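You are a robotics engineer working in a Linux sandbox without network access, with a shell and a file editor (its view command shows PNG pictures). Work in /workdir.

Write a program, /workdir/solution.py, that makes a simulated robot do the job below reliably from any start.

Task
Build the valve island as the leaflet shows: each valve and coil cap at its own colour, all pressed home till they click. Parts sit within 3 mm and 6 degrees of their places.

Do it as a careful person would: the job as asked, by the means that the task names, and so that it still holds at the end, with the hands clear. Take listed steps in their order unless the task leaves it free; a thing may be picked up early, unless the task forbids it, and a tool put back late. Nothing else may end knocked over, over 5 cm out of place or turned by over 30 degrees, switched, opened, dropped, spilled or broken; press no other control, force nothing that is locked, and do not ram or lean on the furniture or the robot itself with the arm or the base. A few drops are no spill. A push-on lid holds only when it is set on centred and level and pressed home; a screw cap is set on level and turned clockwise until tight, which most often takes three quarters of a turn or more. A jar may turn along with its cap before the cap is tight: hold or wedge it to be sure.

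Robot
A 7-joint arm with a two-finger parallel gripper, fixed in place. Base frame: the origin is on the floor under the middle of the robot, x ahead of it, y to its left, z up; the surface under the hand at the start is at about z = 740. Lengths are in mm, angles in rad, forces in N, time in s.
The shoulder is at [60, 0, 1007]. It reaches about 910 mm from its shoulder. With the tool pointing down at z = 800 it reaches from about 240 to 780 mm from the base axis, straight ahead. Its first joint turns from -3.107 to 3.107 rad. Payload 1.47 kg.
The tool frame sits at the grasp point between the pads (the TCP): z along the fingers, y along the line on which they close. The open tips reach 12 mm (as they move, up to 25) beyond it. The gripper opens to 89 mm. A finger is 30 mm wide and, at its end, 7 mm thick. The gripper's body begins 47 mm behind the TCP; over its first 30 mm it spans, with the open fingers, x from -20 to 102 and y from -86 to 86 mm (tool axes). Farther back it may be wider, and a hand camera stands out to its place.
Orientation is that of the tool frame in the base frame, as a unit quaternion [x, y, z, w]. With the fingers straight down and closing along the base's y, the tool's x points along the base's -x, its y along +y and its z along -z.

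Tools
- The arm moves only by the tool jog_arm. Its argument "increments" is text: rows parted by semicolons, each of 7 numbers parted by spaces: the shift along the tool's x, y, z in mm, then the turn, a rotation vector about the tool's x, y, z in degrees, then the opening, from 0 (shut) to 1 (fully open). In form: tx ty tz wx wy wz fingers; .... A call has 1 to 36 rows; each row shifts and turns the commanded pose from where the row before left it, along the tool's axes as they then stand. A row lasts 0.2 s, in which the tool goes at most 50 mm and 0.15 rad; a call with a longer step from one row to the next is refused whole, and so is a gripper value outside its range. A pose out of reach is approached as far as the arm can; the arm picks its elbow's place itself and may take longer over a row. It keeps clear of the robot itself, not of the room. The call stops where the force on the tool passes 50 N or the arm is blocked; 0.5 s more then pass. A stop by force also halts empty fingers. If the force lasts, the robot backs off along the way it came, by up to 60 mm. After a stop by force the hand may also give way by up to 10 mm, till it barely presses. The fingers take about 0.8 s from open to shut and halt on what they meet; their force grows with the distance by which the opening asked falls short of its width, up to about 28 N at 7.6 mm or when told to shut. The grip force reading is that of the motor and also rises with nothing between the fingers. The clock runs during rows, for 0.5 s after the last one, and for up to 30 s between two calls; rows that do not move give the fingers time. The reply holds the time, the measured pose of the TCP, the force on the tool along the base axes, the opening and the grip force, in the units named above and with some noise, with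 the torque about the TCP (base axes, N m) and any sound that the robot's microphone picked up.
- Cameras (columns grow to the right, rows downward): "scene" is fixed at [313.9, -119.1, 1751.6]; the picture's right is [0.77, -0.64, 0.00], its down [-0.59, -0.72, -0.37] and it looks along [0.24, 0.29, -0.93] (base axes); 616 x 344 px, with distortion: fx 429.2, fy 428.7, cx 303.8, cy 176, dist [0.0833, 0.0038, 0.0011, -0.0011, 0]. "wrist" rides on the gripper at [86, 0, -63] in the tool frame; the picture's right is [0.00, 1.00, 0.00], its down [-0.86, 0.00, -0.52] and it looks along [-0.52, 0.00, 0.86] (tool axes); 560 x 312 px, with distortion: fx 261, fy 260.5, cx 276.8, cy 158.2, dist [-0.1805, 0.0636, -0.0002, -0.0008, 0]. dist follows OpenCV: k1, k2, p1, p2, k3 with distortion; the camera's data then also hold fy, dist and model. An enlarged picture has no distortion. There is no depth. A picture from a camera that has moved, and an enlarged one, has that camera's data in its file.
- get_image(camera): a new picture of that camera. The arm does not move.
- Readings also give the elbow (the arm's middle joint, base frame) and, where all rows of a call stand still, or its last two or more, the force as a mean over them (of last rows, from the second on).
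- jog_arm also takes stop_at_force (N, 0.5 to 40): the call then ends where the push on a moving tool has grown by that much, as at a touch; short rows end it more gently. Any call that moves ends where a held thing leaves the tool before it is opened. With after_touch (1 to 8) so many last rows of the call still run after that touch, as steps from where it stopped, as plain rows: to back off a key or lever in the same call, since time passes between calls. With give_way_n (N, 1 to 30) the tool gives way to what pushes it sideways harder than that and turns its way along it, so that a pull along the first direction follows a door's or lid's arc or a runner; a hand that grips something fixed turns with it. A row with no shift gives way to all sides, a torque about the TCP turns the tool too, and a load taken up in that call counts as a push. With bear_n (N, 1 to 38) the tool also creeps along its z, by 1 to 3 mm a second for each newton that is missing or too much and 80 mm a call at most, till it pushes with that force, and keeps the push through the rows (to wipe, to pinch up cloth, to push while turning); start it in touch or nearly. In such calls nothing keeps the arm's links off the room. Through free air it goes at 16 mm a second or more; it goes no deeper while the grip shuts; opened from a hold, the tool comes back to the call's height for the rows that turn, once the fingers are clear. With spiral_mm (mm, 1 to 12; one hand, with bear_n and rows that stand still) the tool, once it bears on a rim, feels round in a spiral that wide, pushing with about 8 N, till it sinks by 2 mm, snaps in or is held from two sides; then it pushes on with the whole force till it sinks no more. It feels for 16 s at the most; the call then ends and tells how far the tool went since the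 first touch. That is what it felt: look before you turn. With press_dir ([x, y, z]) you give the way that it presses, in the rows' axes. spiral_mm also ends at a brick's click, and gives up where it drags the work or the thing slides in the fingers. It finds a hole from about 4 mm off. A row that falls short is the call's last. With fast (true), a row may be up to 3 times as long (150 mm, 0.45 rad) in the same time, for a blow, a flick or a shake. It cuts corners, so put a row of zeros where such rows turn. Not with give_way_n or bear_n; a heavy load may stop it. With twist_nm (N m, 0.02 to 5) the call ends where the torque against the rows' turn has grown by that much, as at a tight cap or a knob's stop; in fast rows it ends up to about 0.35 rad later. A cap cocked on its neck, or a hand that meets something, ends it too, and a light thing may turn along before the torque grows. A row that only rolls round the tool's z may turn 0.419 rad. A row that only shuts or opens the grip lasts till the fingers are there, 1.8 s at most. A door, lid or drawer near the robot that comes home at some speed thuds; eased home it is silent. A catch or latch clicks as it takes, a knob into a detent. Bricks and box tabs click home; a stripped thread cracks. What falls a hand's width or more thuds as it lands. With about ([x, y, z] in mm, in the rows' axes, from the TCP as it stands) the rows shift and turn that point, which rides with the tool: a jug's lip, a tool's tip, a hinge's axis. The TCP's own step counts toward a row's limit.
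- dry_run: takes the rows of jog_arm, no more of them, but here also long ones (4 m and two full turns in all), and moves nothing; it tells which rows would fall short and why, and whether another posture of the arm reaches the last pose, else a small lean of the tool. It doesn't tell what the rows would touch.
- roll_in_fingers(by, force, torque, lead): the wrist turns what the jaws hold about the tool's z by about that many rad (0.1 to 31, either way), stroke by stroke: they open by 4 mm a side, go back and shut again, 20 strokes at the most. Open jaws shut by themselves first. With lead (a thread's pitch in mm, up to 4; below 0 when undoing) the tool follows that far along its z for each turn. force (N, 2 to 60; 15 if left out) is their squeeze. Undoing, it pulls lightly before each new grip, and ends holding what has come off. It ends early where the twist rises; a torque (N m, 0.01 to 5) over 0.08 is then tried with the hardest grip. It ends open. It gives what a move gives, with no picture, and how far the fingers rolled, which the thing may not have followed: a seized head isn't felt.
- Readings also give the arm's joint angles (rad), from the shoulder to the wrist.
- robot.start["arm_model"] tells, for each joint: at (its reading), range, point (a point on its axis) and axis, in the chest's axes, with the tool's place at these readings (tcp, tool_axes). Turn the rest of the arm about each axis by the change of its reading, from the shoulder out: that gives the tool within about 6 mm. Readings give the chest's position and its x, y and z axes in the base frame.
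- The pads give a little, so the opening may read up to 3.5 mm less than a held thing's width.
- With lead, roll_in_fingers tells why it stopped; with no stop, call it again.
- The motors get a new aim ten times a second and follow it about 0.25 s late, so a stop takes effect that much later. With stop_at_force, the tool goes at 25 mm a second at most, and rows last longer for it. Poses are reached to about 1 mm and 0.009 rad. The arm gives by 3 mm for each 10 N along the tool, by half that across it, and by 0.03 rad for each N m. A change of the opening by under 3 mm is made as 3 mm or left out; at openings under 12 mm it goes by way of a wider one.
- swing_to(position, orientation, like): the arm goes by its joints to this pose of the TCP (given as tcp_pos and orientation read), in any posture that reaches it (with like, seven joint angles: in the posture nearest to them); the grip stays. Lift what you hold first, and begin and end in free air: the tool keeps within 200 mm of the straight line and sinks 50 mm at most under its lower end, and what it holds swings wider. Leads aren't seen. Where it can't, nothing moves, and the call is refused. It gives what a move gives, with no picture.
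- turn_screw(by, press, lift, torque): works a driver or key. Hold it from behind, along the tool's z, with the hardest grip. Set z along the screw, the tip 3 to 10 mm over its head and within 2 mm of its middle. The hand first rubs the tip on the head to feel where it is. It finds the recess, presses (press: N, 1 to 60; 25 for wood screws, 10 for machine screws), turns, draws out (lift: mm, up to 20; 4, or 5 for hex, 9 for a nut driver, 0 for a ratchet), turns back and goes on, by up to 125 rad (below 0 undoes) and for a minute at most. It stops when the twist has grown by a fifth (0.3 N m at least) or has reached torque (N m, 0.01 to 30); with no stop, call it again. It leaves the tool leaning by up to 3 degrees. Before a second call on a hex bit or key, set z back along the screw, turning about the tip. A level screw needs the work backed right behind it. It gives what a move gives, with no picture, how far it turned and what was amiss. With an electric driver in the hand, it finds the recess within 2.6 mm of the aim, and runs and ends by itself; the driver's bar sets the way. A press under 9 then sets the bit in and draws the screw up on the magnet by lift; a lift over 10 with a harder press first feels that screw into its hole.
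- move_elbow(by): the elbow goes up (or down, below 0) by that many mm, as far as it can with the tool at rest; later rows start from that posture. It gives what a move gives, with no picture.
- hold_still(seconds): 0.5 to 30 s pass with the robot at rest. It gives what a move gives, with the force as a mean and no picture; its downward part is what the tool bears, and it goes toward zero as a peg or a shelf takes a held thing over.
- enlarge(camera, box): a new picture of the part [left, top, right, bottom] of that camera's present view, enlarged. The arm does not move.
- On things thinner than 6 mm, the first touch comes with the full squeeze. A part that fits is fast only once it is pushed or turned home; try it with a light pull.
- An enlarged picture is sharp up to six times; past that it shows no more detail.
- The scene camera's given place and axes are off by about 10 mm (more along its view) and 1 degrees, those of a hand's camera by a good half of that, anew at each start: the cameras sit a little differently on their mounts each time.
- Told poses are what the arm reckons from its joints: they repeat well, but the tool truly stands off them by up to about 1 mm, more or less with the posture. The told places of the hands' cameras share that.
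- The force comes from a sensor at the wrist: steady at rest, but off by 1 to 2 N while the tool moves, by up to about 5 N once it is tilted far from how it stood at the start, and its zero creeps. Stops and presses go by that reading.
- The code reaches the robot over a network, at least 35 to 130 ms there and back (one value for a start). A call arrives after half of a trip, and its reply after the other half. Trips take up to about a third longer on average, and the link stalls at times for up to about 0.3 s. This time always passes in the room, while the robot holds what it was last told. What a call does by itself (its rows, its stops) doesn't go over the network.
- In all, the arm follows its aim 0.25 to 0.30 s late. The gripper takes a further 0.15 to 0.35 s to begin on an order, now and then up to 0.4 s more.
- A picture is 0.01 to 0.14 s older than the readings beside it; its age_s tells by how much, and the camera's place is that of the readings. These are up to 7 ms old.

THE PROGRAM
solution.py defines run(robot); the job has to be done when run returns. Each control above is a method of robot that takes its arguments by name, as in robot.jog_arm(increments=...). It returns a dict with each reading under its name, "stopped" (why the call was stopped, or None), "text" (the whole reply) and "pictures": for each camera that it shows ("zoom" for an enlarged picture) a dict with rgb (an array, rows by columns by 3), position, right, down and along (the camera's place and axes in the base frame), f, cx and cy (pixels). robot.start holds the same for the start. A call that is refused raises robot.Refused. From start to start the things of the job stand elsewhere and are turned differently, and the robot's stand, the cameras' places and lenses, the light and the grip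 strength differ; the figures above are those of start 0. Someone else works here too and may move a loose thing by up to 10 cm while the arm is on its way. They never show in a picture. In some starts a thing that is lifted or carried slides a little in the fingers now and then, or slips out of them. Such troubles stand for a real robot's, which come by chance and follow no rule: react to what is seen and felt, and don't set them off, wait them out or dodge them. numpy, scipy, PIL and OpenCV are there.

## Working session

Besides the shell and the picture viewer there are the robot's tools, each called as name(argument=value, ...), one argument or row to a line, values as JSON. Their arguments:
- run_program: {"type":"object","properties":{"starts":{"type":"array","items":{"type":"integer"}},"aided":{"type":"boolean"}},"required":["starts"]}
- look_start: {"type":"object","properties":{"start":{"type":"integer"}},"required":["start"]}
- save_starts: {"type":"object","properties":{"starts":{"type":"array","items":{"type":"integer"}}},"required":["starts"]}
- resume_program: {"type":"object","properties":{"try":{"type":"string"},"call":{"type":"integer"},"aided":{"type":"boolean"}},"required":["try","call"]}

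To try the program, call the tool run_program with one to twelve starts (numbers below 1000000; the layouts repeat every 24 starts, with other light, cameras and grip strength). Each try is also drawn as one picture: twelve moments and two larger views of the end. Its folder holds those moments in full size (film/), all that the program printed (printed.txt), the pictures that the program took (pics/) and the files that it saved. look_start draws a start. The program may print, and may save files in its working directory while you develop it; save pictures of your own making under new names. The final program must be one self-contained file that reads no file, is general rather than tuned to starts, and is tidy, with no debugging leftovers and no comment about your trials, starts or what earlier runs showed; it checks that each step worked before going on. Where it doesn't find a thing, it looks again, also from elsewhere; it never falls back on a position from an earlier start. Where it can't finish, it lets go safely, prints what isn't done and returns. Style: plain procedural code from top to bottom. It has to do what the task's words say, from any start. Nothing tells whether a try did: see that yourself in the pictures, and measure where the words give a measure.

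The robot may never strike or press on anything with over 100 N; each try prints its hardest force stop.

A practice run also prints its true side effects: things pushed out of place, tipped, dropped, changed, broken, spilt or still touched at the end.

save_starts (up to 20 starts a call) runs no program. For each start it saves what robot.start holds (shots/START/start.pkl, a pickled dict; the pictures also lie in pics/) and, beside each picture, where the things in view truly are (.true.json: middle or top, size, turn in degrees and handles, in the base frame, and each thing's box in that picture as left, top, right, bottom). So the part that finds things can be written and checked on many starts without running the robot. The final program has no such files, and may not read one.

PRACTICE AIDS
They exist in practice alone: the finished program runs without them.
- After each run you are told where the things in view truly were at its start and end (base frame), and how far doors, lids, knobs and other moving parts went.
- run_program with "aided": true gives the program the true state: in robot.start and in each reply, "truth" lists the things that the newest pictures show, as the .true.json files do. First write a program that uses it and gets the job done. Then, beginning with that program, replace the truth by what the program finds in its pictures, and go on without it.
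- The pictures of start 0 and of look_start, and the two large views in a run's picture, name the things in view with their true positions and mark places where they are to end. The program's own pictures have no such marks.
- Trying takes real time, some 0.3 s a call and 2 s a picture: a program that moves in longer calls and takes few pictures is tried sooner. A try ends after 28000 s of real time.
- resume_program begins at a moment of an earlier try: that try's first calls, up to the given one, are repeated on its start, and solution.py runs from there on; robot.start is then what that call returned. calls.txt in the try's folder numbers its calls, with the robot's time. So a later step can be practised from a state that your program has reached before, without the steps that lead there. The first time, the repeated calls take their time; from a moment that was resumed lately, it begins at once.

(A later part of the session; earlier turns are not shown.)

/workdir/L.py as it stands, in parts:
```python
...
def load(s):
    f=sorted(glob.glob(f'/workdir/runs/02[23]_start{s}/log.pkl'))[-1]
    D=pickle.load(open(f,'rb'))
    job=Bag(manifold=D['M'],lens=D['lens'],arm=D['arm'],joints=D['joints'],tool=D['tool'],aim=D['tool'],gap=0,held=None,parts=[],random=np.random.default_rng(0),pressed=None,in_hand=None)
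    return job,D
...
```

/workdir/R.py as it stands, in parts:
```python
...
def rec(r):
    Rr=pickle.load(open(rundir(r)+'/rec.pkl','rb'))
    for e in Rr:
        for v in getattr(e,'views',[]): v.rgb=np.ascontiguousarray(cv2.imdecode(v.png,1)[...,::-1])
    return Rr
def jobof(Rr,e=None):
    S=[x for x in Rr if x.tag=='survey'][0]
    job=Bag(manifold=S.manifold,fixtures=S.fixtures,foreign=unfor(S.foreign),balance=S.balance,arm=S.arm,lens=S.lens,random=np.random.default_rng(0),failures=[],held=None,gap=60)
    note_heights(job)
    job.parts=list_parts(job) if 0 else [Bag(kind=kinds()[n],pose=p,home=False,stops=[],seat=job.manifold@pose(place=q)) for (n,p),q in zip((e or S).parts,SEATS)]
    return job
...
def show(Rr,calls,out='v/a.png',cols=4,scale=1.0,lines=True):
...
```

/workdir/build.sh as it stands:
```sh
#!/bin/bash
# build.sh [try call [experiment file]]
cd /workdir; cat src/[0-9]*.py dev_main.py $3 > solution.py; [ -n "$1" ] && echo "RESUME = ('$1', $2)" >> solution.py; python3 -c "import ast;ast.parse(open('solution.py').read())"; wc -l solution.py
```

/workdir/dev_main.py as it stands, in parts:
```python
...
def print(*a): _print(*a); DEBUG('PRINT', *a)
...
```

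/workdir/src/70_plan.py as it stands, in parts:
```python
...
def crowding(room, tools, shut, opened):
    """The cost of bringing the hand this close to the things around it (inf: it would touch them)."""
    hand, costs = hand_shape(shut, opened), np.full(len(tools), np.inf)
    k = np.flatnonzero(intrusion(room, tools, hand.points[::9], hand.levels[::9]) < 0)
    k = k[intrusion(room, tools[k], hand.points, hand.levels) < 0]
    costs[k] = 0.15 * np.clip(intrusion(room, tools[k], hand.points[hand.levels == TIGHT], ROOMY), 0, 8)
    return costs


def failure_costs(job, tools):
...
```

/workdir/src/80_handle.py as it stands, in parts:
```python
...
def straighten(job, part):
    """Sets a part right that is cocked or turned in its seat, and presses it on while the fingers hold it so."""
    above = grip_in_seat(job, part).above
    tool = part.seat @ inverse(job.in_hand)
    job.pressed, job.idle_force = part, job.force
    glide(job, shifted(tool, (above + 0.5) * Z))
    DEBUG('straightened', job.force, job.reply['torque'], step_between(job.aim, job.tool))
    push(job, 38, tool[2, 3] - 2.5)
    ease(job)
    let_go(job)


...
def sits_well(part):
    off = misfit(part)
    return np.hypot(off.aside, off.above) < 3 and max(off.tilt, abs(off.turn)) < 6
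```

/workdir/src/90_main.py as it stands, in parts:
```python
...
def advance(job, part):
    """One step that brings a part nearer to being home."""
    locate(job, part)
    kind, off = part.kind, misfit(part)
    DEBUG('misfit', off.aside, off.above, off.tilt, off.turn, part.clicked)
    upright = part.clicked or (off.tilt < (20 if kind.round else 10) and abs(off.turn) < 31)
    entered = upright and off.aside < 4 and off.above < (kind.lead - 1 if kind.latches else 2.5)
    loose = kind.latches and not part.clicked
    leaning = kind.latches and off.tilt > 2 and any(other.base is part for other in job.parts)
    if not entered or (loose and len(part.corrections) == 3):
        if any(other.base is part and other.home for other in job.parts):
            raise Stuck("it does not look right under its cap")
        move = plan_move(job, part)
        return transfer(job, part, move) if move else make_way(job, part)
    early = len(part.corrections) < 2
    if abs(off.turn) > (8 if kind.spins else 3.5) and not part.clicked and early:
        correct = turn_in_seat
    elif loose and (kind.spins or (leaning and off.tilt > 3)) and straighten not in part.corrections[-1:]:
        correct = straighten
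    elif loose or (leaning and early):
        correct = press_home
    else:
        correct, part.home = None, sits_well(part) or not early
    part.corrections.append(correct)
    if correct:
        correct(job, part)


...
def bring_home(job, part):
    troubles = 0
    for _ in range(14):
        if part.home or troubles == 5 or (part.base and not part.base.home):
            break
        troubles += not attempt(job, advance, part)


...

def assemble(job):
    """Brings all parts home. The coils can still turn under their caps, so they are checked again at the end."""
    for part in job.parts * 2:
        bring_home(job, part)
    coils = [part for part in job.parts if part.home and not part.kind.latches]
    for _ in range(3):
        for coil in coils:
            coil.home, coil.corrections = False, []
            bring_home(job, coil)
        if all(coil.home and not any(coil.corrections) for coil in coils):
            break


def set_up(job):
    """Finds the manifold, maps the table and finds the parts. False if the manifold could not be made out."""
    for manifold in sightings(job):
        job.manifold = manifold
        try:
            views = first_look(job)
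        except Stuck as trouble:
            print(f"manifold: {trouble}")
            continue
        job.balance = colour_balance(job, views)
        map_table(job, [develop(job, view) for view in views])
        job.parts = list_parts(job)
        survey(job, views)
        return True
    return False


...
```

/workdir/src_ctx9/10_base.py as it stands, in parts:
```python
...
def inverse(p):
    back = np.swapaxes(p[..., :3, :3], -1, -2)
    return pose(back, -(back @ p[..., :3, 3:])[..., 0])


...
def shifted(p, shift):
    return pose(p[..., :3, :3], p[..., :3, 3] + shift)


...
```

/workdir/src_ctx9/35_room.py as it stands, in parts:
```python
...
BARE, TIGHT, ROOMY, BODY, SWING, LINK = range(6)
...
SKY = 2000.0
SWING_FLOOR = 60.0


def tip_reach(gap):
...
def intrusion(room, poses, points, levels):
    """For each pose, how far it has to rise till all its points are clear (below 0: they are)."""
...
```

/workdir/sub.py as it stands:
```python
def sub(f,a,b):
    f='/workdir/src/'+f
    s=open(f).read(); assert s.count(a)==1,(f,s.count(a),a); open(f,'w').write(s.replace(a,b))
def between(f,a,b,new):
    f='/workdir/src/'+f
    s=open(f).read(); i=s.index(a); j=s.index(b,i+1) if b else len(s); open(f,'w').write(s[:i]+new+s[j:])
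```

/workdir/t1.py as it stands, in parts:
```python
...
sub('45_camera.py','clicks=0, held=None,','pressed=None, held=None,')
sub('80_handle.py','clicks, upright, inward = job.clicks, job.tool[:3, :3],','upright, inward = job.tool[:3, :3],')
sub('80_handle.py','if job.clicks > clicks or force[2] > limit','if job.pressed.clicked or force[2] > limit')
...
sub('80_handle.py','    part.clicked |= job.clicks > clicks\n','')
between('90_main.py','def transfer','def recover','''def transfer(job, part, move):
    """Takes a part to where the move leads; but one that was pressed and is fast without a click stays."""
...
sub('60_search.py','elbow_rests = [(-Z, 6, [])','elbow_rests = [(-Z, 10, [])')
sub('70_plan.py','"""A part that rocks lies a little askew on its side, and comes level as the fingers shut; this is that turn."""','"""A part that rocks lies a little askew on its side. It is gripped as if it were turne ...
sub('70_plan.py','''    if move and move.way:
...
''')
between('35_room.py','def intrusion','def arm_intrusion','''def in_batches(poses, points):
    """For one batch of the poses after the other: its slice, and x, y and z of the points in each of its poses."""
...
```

```bash
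cd /workdir; cat > t83.py <<'E'
from R import *
np.set_printoptions(suppress=True, linewidth=200, precision=2)
Rr=rec('049_start247'); job=jobof(Rr)
for e in Rr:
    if hasattr(e,'truth'):
        t=[t for t in e.truth if t['name'].startswith('yellow')]
        T=inverse(job.manifold)@e.views[-1].tool
        print(e.call,e.tag,e.name,[(x['name'][7:],x['centre'],x['tilt']) for x in t], (T[:3,3],T[:3,0],T[:3,1]) if e.tag=='glance' else '')
        if e.call>830: break
show(Rr,range(716,790),lines=False,cols=4)
E
python3 t83.py
```

```text
683 inspect yellow cap [('valve', [577.0, 115.0, 799.0], 0), ('coil cap', [587.0, 115.0, 834.0], 0)] 
690 inspect silencer [('valve', [577.0, 115.0, 799.0], 0), ('coil cap', [587.0, 115.0, 834.0], 0)] 
694 glance silencer [('valve', [577.0, 115.0, 799.0], 0), ('coil cap', [587.0, 115.0, 834.0], 0)] (array([  28.41, -172.94,   19.36]), array([0.66, 0.06, 0.75]), array([ 0.1, -1. ,  0. ]))
703 glance silencer [('valve', [577.0, 115.0, 799.0], 0), ('coil cap', [587.0, 115.0, 834.0], 0)] (array([128.15,  28.09,  54.76]), array([ 0.61,  0.35, -0.71]), array([ 0.5 , -0.87,  0.  ]))
715 inspect silencer [('valve', [577.0, 115.0, 799.0], 0), ('coil cap', [587.0, 115.0, 834.0], 0)] 
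720 glance silencer [('valve', [577.0, 115.0, 799.0], 0), ('coil cap', [587.0, 115.0, 834.0], 0)] (array([107.74,  16.71,  48.56]), array([-1.  ,  0.01, -0.01]), array([ 0.01,  1.  , -0.01]))
742 inspect silencer [('valve', [577.0, 117.0, 800.0], 4), ('coil cap', [587.0, 119.0, 834.0], 4)] 
748 inspect silencer [('valve', [577.0, 117.0, 800.0], 4), ('coil cap', [587.0, 119.0, 834.0], 4)] 
752 glance silencer [('valve', [577.0, 117.0, 800.0], 4), ('coil cap', [587.0, 119.0, 834.0], 4)] (array([ -58.18, -162.18,   18.96]), array([-0.64,  0.08,  0.76]), array([ 0.12,  0.99, -0.  ]))
762 glance silencer [('valve', [577.0, 117.0, 800.0], 4), ('coil cap', [587.0, 119.0, 834.0], 4)] (array([128.21, -28.41,  54.36]), array([ 0.61, -0.35, -0.71]), array([-0.5 , -0.87,  0.  ]))
776 inspect silencer [('valve', [577.0, 117.0, 800.0], 4), ('coil cap', [587.0, 119.0, 834.0], 4)] 
781 glance silencer [('valve', [577.0, 117.0, 800.0], 4), ('coil cap', [587.0, 119.0, 834.0], 4)] (array([111.51, -24.49,  49.36]), array([-0.48,  0.88, -0.02]), array([ 0.88,  0.48, -0.01]))
803 inspect silencer [('valve', [577.0, 117.0, 800.0], 4), ('coil cap', [587.0, 119.0, 834.0], 4)] 
822 inspect silencer [('valve', [577.0, 117.0, 800.0], 4), ('coil cap', [587.0, 119.0, 834.0], 4)] 
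832 inspect elbow [('valve', [577.0, 117.0, 800.0], 4), ('coil cap', [587.0, 119.0, 834.0], 4)] 
```

View /workdir/v/a.png

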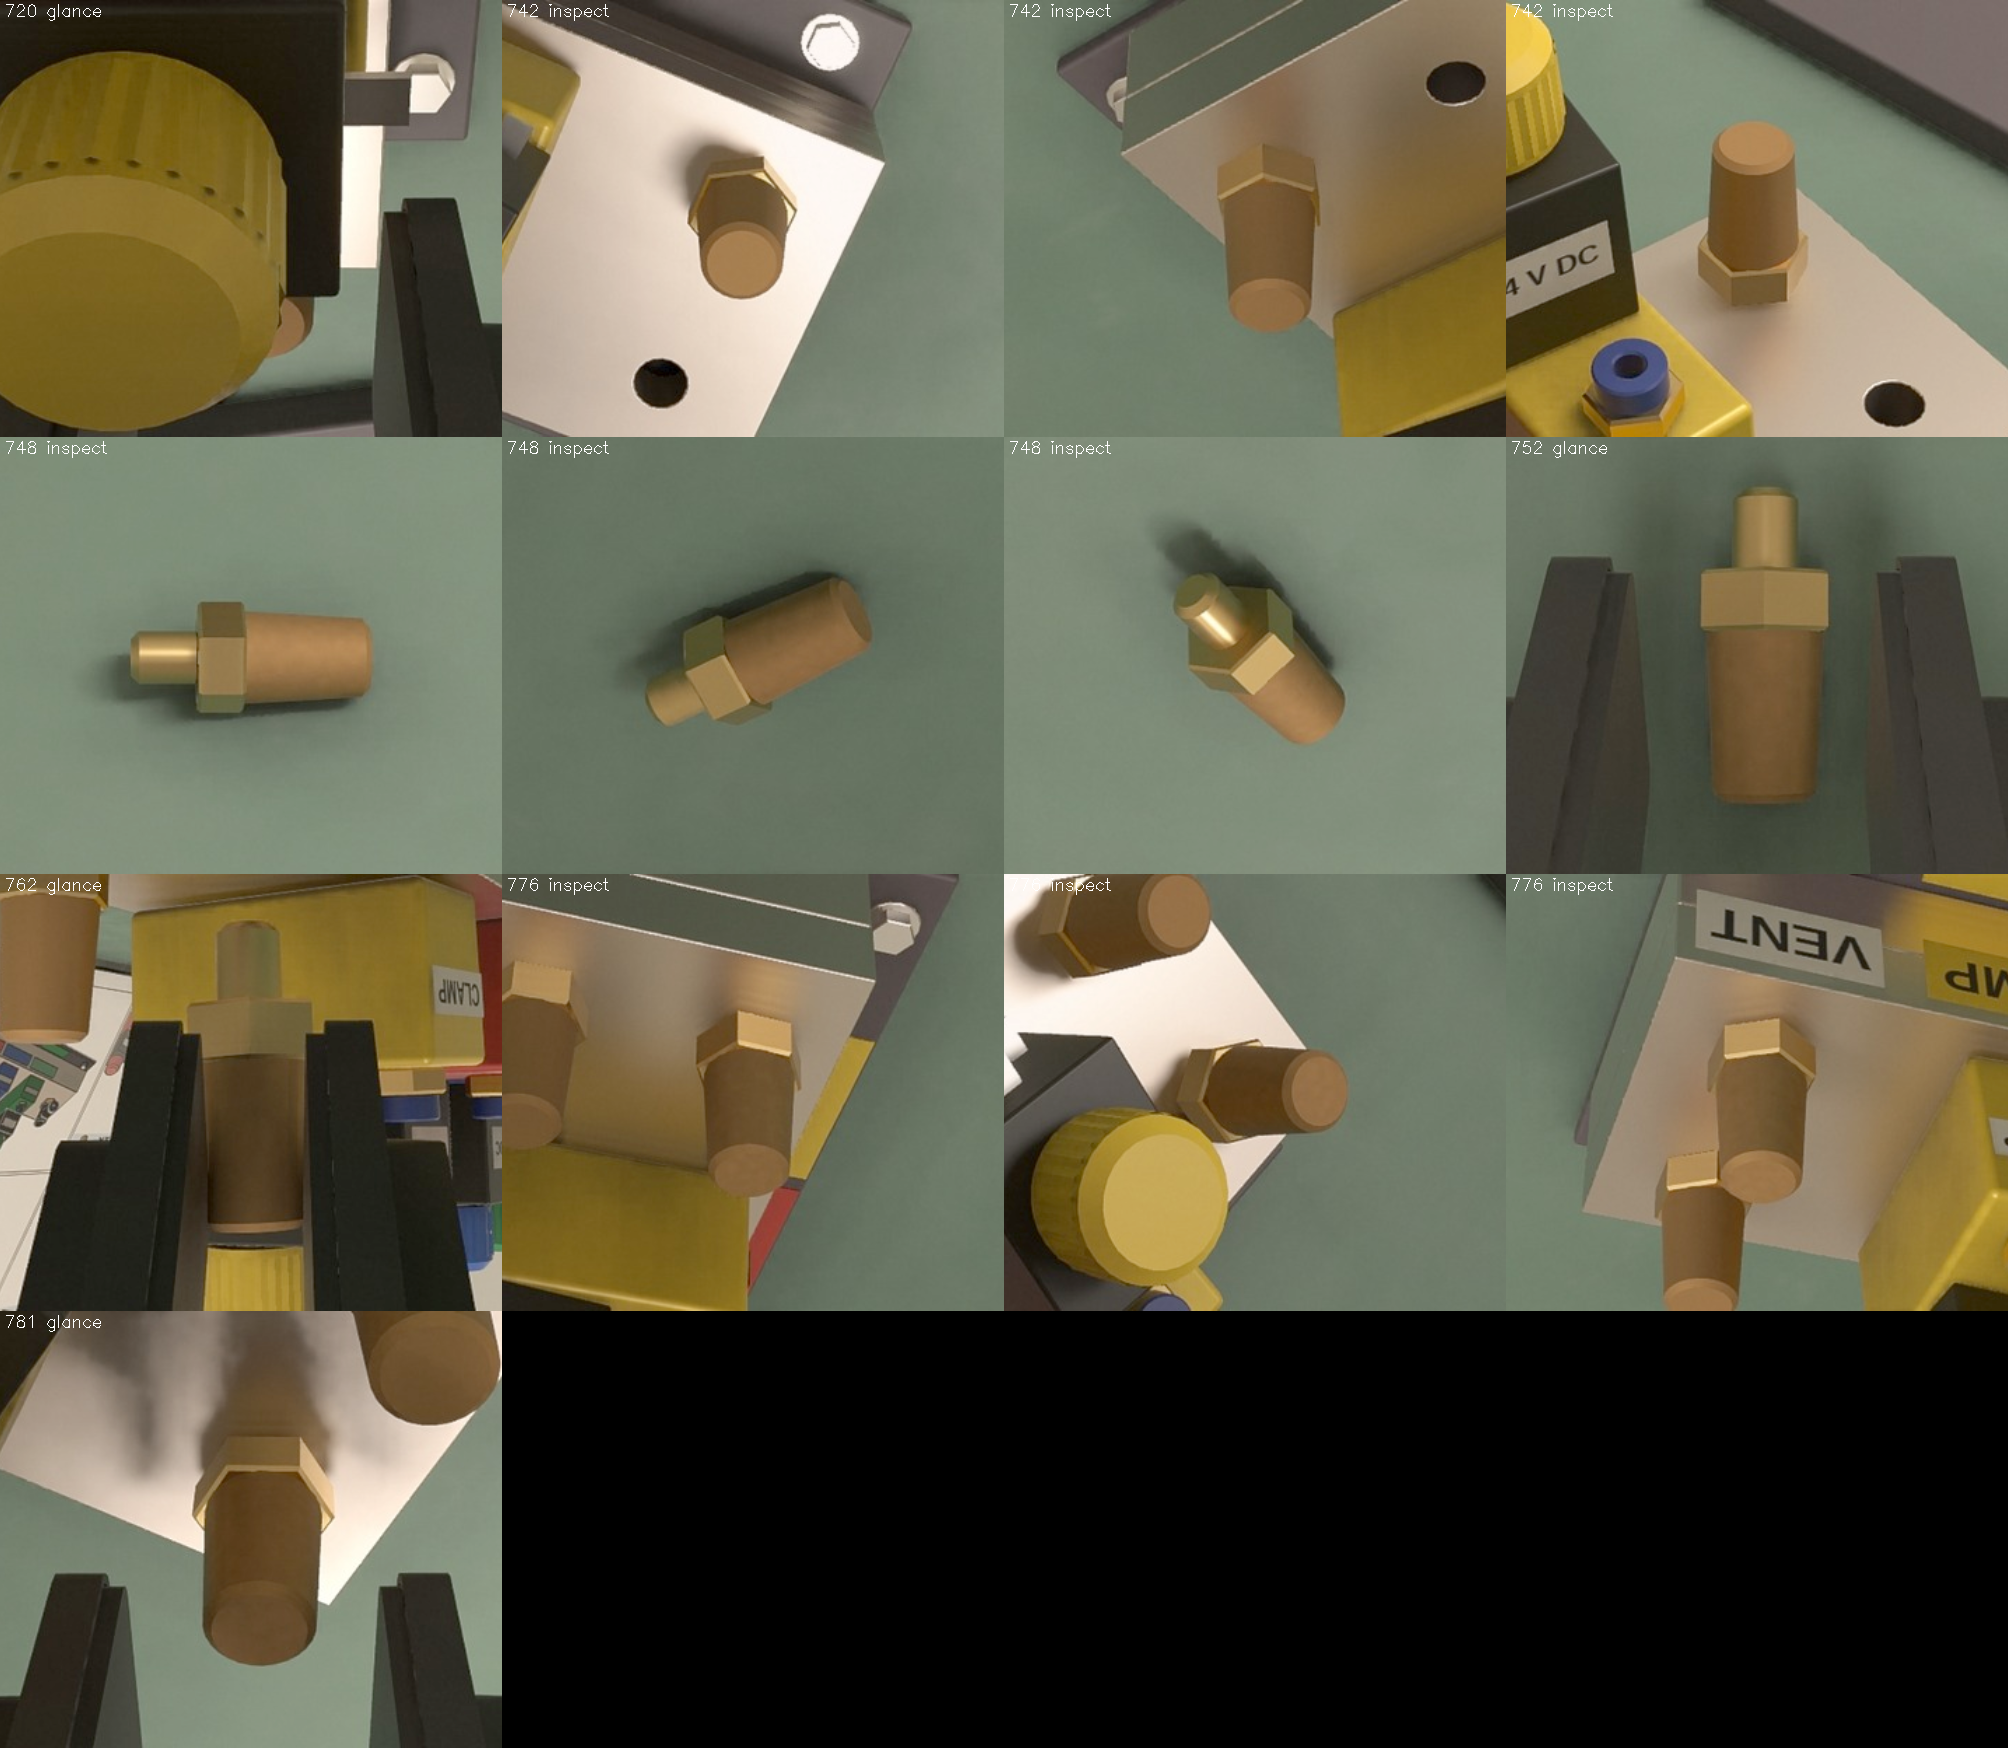

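```bash
cd /workdir; cat > e6.py <<'E'

def experiment(job):
    global note
    old = note
    def note(job, reply):
        r = old(job, reply)
        t = job.robot.r.get_image(camera='scene')['truth']; t = t['things'] if isinstance(t, dict) else t
        t2 = job.robot.r.get_image(camera='wrist')['truth']; t += t2['things'] if isinstance(t2, dict) else t2
        T = inverse(job.manifold) @ job.tool
        print(SPY[0].n, T[:3, 3].round(1), T[:3, 0].round(1), job.gap, reply['contact_force'], reply['torque'], [x['centre'] for x in t if x['name'] == 'yellow coil cap'][:1])
        return r
    advance(job, job.parts[12]); advance(job, job.parts[12])
E
./build.sh 045_start247 709 e6.py
```

```text
2084 solution.py
```

resume_program(
  try="045_start247",
  call=709,
  aided=true,
)

```text
start 247: the program ran to its end; ended at 1144 s after 25 calls; force stops 0; side effects: none; picture: runs/050_start247/film.png
truly, at the start (base frame, mm): solenoid coil middle [716.0, 126.0, 753.0], turned 64.0 degrees; solenoid coil middle [619.0, -68.0, 762.0], turned 10.0 degrees; solenoid coil middle [699.0, 24.0, 757.0], turned -106.0 degrees; solenoid coil middle [771.0, -135.0, 753.0], turned 111.0 degrees; green valve middle [418.0, 442.0, 752.0], turned 170.0 degrees; green coil cap middle [550.0, -41.0, 756.0], turned -80.0 degrees; blue valve middle [450.0, 343.0, 753.0], turned -118.0 degrees; blue coil cap middle [576.0, -90.0, 756.0], turned -124.0 degrees; red valve middle [593.0, 518.0, 756.0], turned 90.0 degrees; red coil cap middle [567.0, -139.0, 756.0], turned -80.0 degrees; yellow valve middle [637.0, 359.0, 761.0], turned -109.0 degrees; yellow coil cap middle [522.0, 207.0, 749.0], turned -59.0 degrees; bronze silencer middle [418.0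, 264.0, 747.0], turned -7.0 degrees; bronze silencer middle [406.0, 130.0, 747.0], turned -174.0 degrees; inlet elbow middle [659.0, 518.0, 758.0], turned -175.0 degrees; valve board middle [587.0, 423.0, 750.0], turned -90.0 degrees
truly, at the end (base frame, mm): solenoid coil middle [587.0, 159.0, 813.0], turned -90.0 degrees; solenoid coil middle [587.0, 115.0, 813.0], turned -90.0 degrees; solenoid coil middle [587.0, 204.0, 813.0], turned -89.0 degrees; solenoid coil middle [586.0, 246.0, 813.0], turned -90.0 degrees; green valve middle [577.0, 247.0, 799.0], turned -90.0 degrees; green coil cap middle [587.0, 247.0, 834.0], turned -93.0 degrees; blue valve middle [577.0, 203.0, 799.0], turned -90.0 degrees; blue coil cap middle [587.0, 203.0, 834.0], turned -134.0 degrees; red valve middle [577.0, 159.0, 799.0], turned -90.0 degrees; red coil cap middle [587.0, 159.0, 834.0], turned -124.0 degrees; yellow valve middle [577.0, 115.0, 799.0], turned -90.0 degrees; yellow coil cap middle [587.0, 115.0, 834.0], turned -32.0 degrees; bronze silencer middle [418.0, 264.0, 747.0], turned -7.0 degrees; bronze silencer middle [594.0, 74.0, 781.0], turned -143.0 degrees; inlet elbow middle [659.0, 518.0, 758.0], turned -175.0 degrees; coil board middle [590.0, -85.0, 750.0], turned -80.0 degrees
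710 [194.2  83.2 161.9] [ 0.8  0.6 -0.3] 21.6 [0.0, 1.1, 0.6] [-0.18, -0.02, 0.0] [[587.0, 115.0, 834.0]]
712 [ -6.6  25.8 155.8] [0.1 0.9 0.4] 21.6 [-0.5, -1.1, 0.6] [0.17, 0.0, 0.09] [[587.0, 115.0, 834.0]]
714 [174.6 -68.7 160.5] [ 0.5 -0.8 -0.3] 21.6 [-0.5, 0.5, 0.5] [-0.09, -0.04, -0.04] [[587.0, 115.0, 834.0]]
716 [174.3 -68.4 160.6] [ 0.6 -0.8 -0.3] 25.6 [-0.5, 0.3, 0.6] [-0.06, -0.04, -0.03] [[587.0, 115.0, 834.0]]
717 [140.2 -22.  138.4] [0.4 0.9 0.1] 25.6 [-0.4, 0.3, 0.7] [-0.06, -0.03, -0.02] [[587.0, 115.0, 834.0]]
718 [107.   17.4 101.2] [-1.  -0.1 -0. ] 25.6 [-0.4, 0.5, 0.3] [-0.09, -0.04, 0.01] [[587.0, 115.0, 834.0]]
719 [107.3  17.1  48.7] [-1.  -0.1 -0. ] 25.6 [-0.2, 0.1, 0.6] [-0.02, -0.02, 0.0] [[587.0, 115.0, 834.0]]
Traceback (most recent call last):
  File "solution.py", line 2067, in run
    job = restore(robot); globals().get('experiment', assemble)(job)
                          ~~~~~~~~~~~~~~~~~~~~~~~~~~~~~~~~~~~~~^^^^^
  File "solution.py", line 2083, in experiment
    advance(job, job.parts[12]); advance(job, job.parts[12])
    ~~~~~~~^^^^^^^^^^^^^^^^^^^^
  File "solution.py", line 1914, in advance
    correct(job, part)
    ~~~~~~~^^^^^^^^^^^
  File "solution.py", line 1757, in straighten
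    above = grip_in_seat(job, part).above
            ~~~~~~~~~~~~^^^^^^^^^^^
  File "solution.py", line 1743, in grip_in_seat
    grip(job, part, move)
    ~~~~^^^^^^^^^^^^^^^^^
  File "solution.py", line 1545, in grip
    raise Stuck("the part is not where it was")
<run_path>.Stuck: the part is not where it was
```

```bash
cd /workdir; sed -i "s/    global note/    global note, glance\n    glance = lambda job, part, placed, loose: placed/; s/if x\['name'\] == 'yellow coil cap'\]\[:1\])/if x['name'] == 'yellow coil cap'][:1], [x['yaw'] for x in t if 'silencer' in x['name'] and x['centre'][2] > 770][:1])/" e6.py; ./build.sh 045_start247 709 e6.py
```

```text
2085 solution.py
```

resume_program(
  try="045_start247",
  call=709,
  aided=true,
)

```text
start 247: the program ran to its end; ended at 1179 s after 84 calls; force stops 0; side effects: none; picture: runs/051_start247/film.png
truly, at the start (base frame, mm): solenoid coil middle [716.0, 126.0, 753.0], turned 64.0 degrees; solenoid coil middle [619.0, -68.0, 762.0], turned 10.0 degrees; solenoid coil middle [699.0, 24.0, 757.0], turned -106.0 degrees; solenoid coil middle [771.0, -135.0, 753.0], turned 111.0 degrees; green valve middle [418.0, 442.0, 752.0], turned 170.0 degrees; green coil cap middle [550.0, -41.0, 756.0], turned -80.0 degrees; blue valve middle [450.0, 343.0, 753.0], turned -118.0 degrees; blue coil cap middle [576.0, -90.0, 756.0], turned -124.0 degrees; red valve middle [593.0, 518.0, 756.0], turned 90.0 degrees; red coil cap middle [567.0, -139.0, 756.0], turned -80.0 degrees; yellow valve middle [637.0, 359.0, 761.0], turned -109.0 degrees; yellow coil cap middle [522.0, 207.0, 749.0], turned -59.0 degrees; bronze silencer middle [418.0, 264.0, 747.0], turned -7.0 degrees; bronze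 silencer middle [406.0, 130.0, 747.0], turned -174.0 degrees; inlet elbow middle [659.0, 518.0, 758.0], turned -175.0 degrees; valve board middle [587.0, 423.0, 750.0], turned -90.0 degrees
truly, at the end (base frame, mm): solenoid coil middle [587.0, 159.0, 813.0], turned -90.0 degrees; solenoid coil middle [587.0, 119.0, 814.0], turned -100.0 degrees; solenoid coil middle [587.0, 204.0, 813.0], turned -89.0 degrees; solenoid coil middle [586.0, 246.0, 813.0], turned -90.0 degrees; green valve middle [577.0, 247.0, 799.0], turned -90.0 degrees; green coil cap middle [587.0, 247.0, 834.0], turned -93.0 degrees; blue valve middle [577.0, 203.0, 799.0], turned -90.0 degrees; blue coil cap middle [587.0, 203.0, 834.0], turned -134.0 degrees; red valve middle [577.0, 159.0, 799.0], turned -90.0 degrees; red coil cap middle [587.0, 159.0, 834.0], turned -124.0 degrees; yellow valve middle [577.0, 117.0, 800.0], turned -90.0 degrees; yellow coil cap middle [587.0, 120.0, 834.0], turned -26.0 degrees; bronze silencer middle [418.0, 264.0, 747.0], turned -7.0 degrees; bronze silencer middle [594.0, 73.0, 780.0], turned 150.0 degrees; inlet elbow middle [659.0, 518.0, 758.0], turned -175.0 degrees; valve board middle [587.0, 423.0, 750.0], turned -90.0 degrees
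.3, 0.3] [-0.05, -0.03, -0.01] [[587.0, 115.0, 834.0]] [-143.0]
718 [107.1  17.1 101.9] [-1.  -0.1 -0. ] 25.6 [-0.5, 0.3, 0.3] [-0.04, -0.06, -0.01] [[587.0, 115.0, 834.0]] [-143.0]
719 [107.   17.1  49.3] [-1.  -0.1 -0. ] 25.6 [-0.3, 0.2, 0.5] [-0.05, -0.04, -0.01] [[587.0, 115.0, 834.0]] [-143.0]
720 [106.9  17.1  46.9] [-1.  -0.1 -0. ] 25.6 [-0.4, 0.3, 0.4] [-0.05, -0.03, 0.0] [[587.0, 115.0, 834.0]] [-143.0]
721 [107.3  17.   33.1] [-1.  -0.1 -0. ] 25.6 [-0.4, 0.1, 0.7] [-0.02, -0.04, -0.01] [[587.0, 115.0, 834.0]] [-143.0]
722 [106.9  17.   27.4] [-1.  -0.1 -0. ] 25.6 [-0.2, 0.3, 0.4] [-0.05, -0.02, 0.0] [[587.0, 115.0, 834.0]] [-143.0]
723 [107.   17.   27.6] [-1.  -0.1 -0. ] 14.8 [-0.3, 0.2, 0.5] [-0.05, -0.04, 0.0] [[587.0, 115.0, 834.0]] [-143.0]
724 [108.   16.6  28.8] [-0.5  0.9  0. ] 14.8 [-2.3, -1.1, 1.1] [0.16, -0.41, 0.26] [[589.0, 116.0, 834.0]] [150.0]
725 [108.   17.   27.8] [-0.5  0.9  0. ] 14.8 [-1.5, -1.1, 4.8] [0.18, -0.06, 0.08] [[589.0, 117.0, 834.0]] [150.0]
726 [108.1  17.1  27.7] [-0.5  0.9  0. ] 14.8 [-0.6, -0.9, 9.1] [0.32, 0.1, -0.04] [[589.0, 117.0, 834.0]] [150.0]
727 [108.   17.2  27.5] [-0.5  0.9  0. ] 14.8 [-4.6, -1.6, 16.0] [0.35, 0.01, 0.12] [[589.0, 117.0, 834.0]] [150.0]
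728 [108.   17.2  27.5] [-0.5  0.9  0. ] 14.8 [-2.9, -0.5, 19.5] [0.3, 0.16, 0.0] [[589.0, 117.0, 834.0]] [150.0]
729 [108.1  17.2  27.4] [-0.5  0.9  0. ] 14.8 [-2.8, -0.5, 23.5] [0.31, 0.18, -0.01] [[589.0, 117.0, 834.0]] [150.0]
730 [108.3  17.4  27.2] [-0.5  0.9  0. ] 14.8 [-4.0, -1.2, 29.1] [0.36, 0.1, 0.06] [[589.0, 117.0, 834.0]] [150.0]
731 [108.2  17.1  26.2] [-0.5  0.9  0. ] 14.8 [-3.0, -1.8, 31.9] [0.61, 0.09, 0.1] [[588.0, 118.0, 834.0]] [151.0]
732 [108.2  17.1  26.2] [-0.5  0.9  0. ] 14.8 [-0.7, -1.1, 0.9] [-0.02, -0.06, 0.0] [[588.0, 118.0, 834.0]] [151.0]
733 [108.7  17.6  28.7] [-0.5  0.9  0. ] 25.6 [-0.1, -1.7, 3.4] [0.12, 0.0, 0.01] [[587.0, 120.0, 834.0]] [150.0]
734 [107.9  17.3 117.5] [-0.5  0.9  0. ] 25.6 [-0.3, 0.3, 0.6] [-0.05, -0.04, -0.01] [[587.0, 120.0, 834.0]] [150.0]
735 [ 94.9  38.3 195.7] [-0.4  0.9  0.2] 25.6 [-0.1, 0.5, 1.0] [-0.09, 0.03, -0.03] [[587.0, 120.0, 834.0]] [150.0]
737 [197.9 -43.9 162. ] [ 0.8 -0.6 -0.3] 25.6 [-0.5, 0.7, 0.7] [-0.13, -0.02, -0.04] [[587.0, 120.0, 834.0]] [150.0]
739 [197.5 -43.9 212.8] [ 0.8 -0.6 -0.3] 25.6 [-0.3, 0.6, 1.1] [-0.13, 0.0, -0.04] [[587.0, 120.0, 834.0]] [150.0]
740 [   8.9 -109.2  102.5] [0.1 0.1 1. ] 25.6 [-0.8, -1.4, 1.6] [0.17, 0.19, 0.23] [[587.0, 120.0, 834.0]] [150.0]
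```

```bash
cd /workdir; python3 - <<'E'
import glob,re,collections,numpy as np
D=collections.defaultdict(list)
for f in glob.glob('runs/0[34][6925]_start*/log.txt'):
    for l in open(f):
        m=re.search(r'inspect: (?:\w+ )?(\w+) n',l)
        if m: k=m[1]
        m=re.search(r'misfit: (\S+) (\S+) (\S+) (\S+) True',l)
        if m: D[k].append(float(m[1]))
for k,v in D.items(): print(k,len(v),np.percentile(v,[50,90,97,100]))
from sub import *
sub('80_handle.py','''    tool = part.seat @ inverse(job.in_hand)
''','''    tool = max(part.seat @ part.kind.twins @ inverse(job.in_hand), key=lambda twin: twin[:3, 0] @ job.tool[:3, 0])
''')
sub('70_plan.py','''    """The cost of bringing the hand this close to the things around it (inf: it would touch them)."""''','''    """The cost of bringing the hand this close to things (inf: it would touch them), or of their blocking its view."""''')
sub('70_plan.py','''ROOMY), 0, 8)
    return costs
''','''ROOMY), 0, 8)
    costs[k] += 1.5 * (intrusion(room, shifted(tools[k], 22 * Z), LINE_OF_SIGHT, ROOMY) > 0)
    return costs
''')
sub('35_room.py','SWING_FLOOR = 60.0\n','SWING_FLOOR = 60.0\nLINE_OF_SIGHT = np.linspace((86, 0, -63), (18, 0, 18), 25)\n')
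sub('90_main.py','''    leaning = kind.latches and off.tilt > 2 and any(other.base is part for other in job.parts)
''','''    bears = any(other.base is part for other in job.parts)
    leaning = kind.latches and (off.aside > 1.8 if part.base else bears and off.tilt > 2)
''')
sub('90_main.py','(kind.spins or (leaning and off.tilt > 3))','(kind.spins or (bears and off.tilt > 3))')
between('90_main.py','def assemble(job):','\n\ndef set_up','''def assemble(job):
    """Brings all parts home. Coils can still turn and stacks lean, so coils and caps are checked again at the end."""
    for part in job.parts * 2:
        bring_home(job, part)
    stacked = [part for part in job.parts if part.home and part.base]
    for _ in range(3):
        for part in stacked:
            part.home, part.corrections = False, []
            bring_home(job, part)
        if all(part.home and not any(part.corrections) for part in stacked):
            break
''')
E
cat > e7.py <<'E'

def experiment(job):
    for p in job.parts: p.home = True
    assemble(job)
    print([(p.kind.name, p.home, sits_well(p)) for p in job.parts if not (p.home and sits_well(p))])
E
python3 - <<'E'
import pickle
print([e.call for e in pickle.load(open('/workdir/runs/049_start247/rec.pkl','rb')) if e.tag=='state'])
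E
./build.sh 049_start247 913 e7.py
```

```text
valve 128 [0.4 0.9 1.2 1.5]
cap 124 [0.5   0.7   0.931 1.4  ]
silencer 62 [0.3   0.6   0.917 1.3  ]
elbow 31 [0.4  0.8  0.92 1.1 ]
[677, 683, 709, 735, 742, 770, 797, 815, 822, 850, 881, 906, 913, 921, 929, 936, 954, 960, 966, 974, 981, 987, 993, 999]
2080 solution.py
```

resume_program(
  try="049_start247",
  call=913,
  aided=true,
)

```text
start 247: the program ran to its end; ended at 2633 s after 844 calls; force stops 0; side effects: none; picture: runs/052_start247/film.png
truly, at the start (base frame, mm): solenoid coil middle [716.0, 126.0, 753.0], turned 64.0 degrees; solenoid coil middle [619.0, -68.0, 762.0], turned 10.0 degrees; solenoid coil middle [699.0, 24.0, 757.0], turned -106.0 degrees; solenoid coil middle [771.0, -135.0, 753.0], turned 111.0 degrees; green valve middle [418.0, 442.0, 752.0], turned 170.0 degrees; green coil cap middle [550.0, -41.0, 756.0], turned -80.0 degrees; blue valve middle [450.0, 343.0, 753.0], turned -118.0 degrees; blue coil cap middle [576.0, -90.0, 756.0], turned -124.0 degrees; red valve middle [593.0, 518.0, 756.0], turned 90.0 degrees; red coil cap middle [567.0, -139.0, 756.0], turned -80.0 degrees; yellow valve middle [637.0, 359.0, 761.0], turned -109.0 degrees; yellow coil cap middle [522.0, 207.0, 749.0], turned -59.0 degrees; bronze silencer middle [418.0, 264.0, 747.0], turned -7.0 degrees; bronze silencer middle [406.0, 130.0, 747.0], turned -174.0 degrees; inlet elbow middle [659.0, 518.0, 758.0], turned -175.0 degrees; valve board middle [587.0, 423.0, 750.0], turned -90.0 degrees
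truly, at the end (base frame, mm): solenoid coil middle [587.0, 158.0, 813.0], turned -90.0 degrees; solenoid coil middle [431.0, 118.0, 776.0], turned 133.0 degrees; solenoid coil middle [587.0, 204.0, 813.0], turned -89.0 degrees; solenoid coil middle [586.0, 246.0, 813.0], turned -90.0 degrees; green valve middle [577.0, 247.0, 799.0], turned -90.0 degrees; green coil cap middle [587.0, 247.0, 834.0], turned -93.0 degrees; blue valve middle [577.0, 203.0, 799.0], turned -90.0 degrees; blue coil cap middle [587.0, 203.0, 834.0], turned -134.0 degrees; red valve middle [577.0, 159.0, 799.0], turned -90.0 degrees; red coil cap middle [587.0, 158.0, 834.0], turned -124.0 degrees; yellow valve middle [421.0, 109.0, 767.0], turned 133.0 degrees; yellow coil cap middle [446.0, 133.0, 777.0], turned 133.0 degrees; bronze silencer middle [560.0, 73.0, 780.0], turned 150.0 degrees; bronze silencer middle [594.0, 73.0, 780.0], turned 150.0 degrees; inlet elbow middle [572.0, 293.0, 781.0], turned -90.0 degrees; coil board middle [590.0, -85.0, 750.0], turned -80.0 degrees
yellow cap: the part did not go into its seat
yellow cap: the part did not go into its seat
yellow cap: the fingers met something
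yellow cap: the arm cannot get there
yellow cap: the hand met something, or lost what it held
coil: the hand met something, or lost what it held
coil: the hand met something, or lost what it held
coil: the part is not where it was
coil: the hand met something, or lost what it held
coil: the hand met something, or lost what it held
coil: the hand met something, or lost what it held
coil: the hand met something, or lost what it held
coil: the hand met something, or lost what it held
coil: the hand met something, or lost what it held
coil: the hand met something, or lost what it held
[('coil', False, np.False_), ('yellow cap', False, np.False_)]
```

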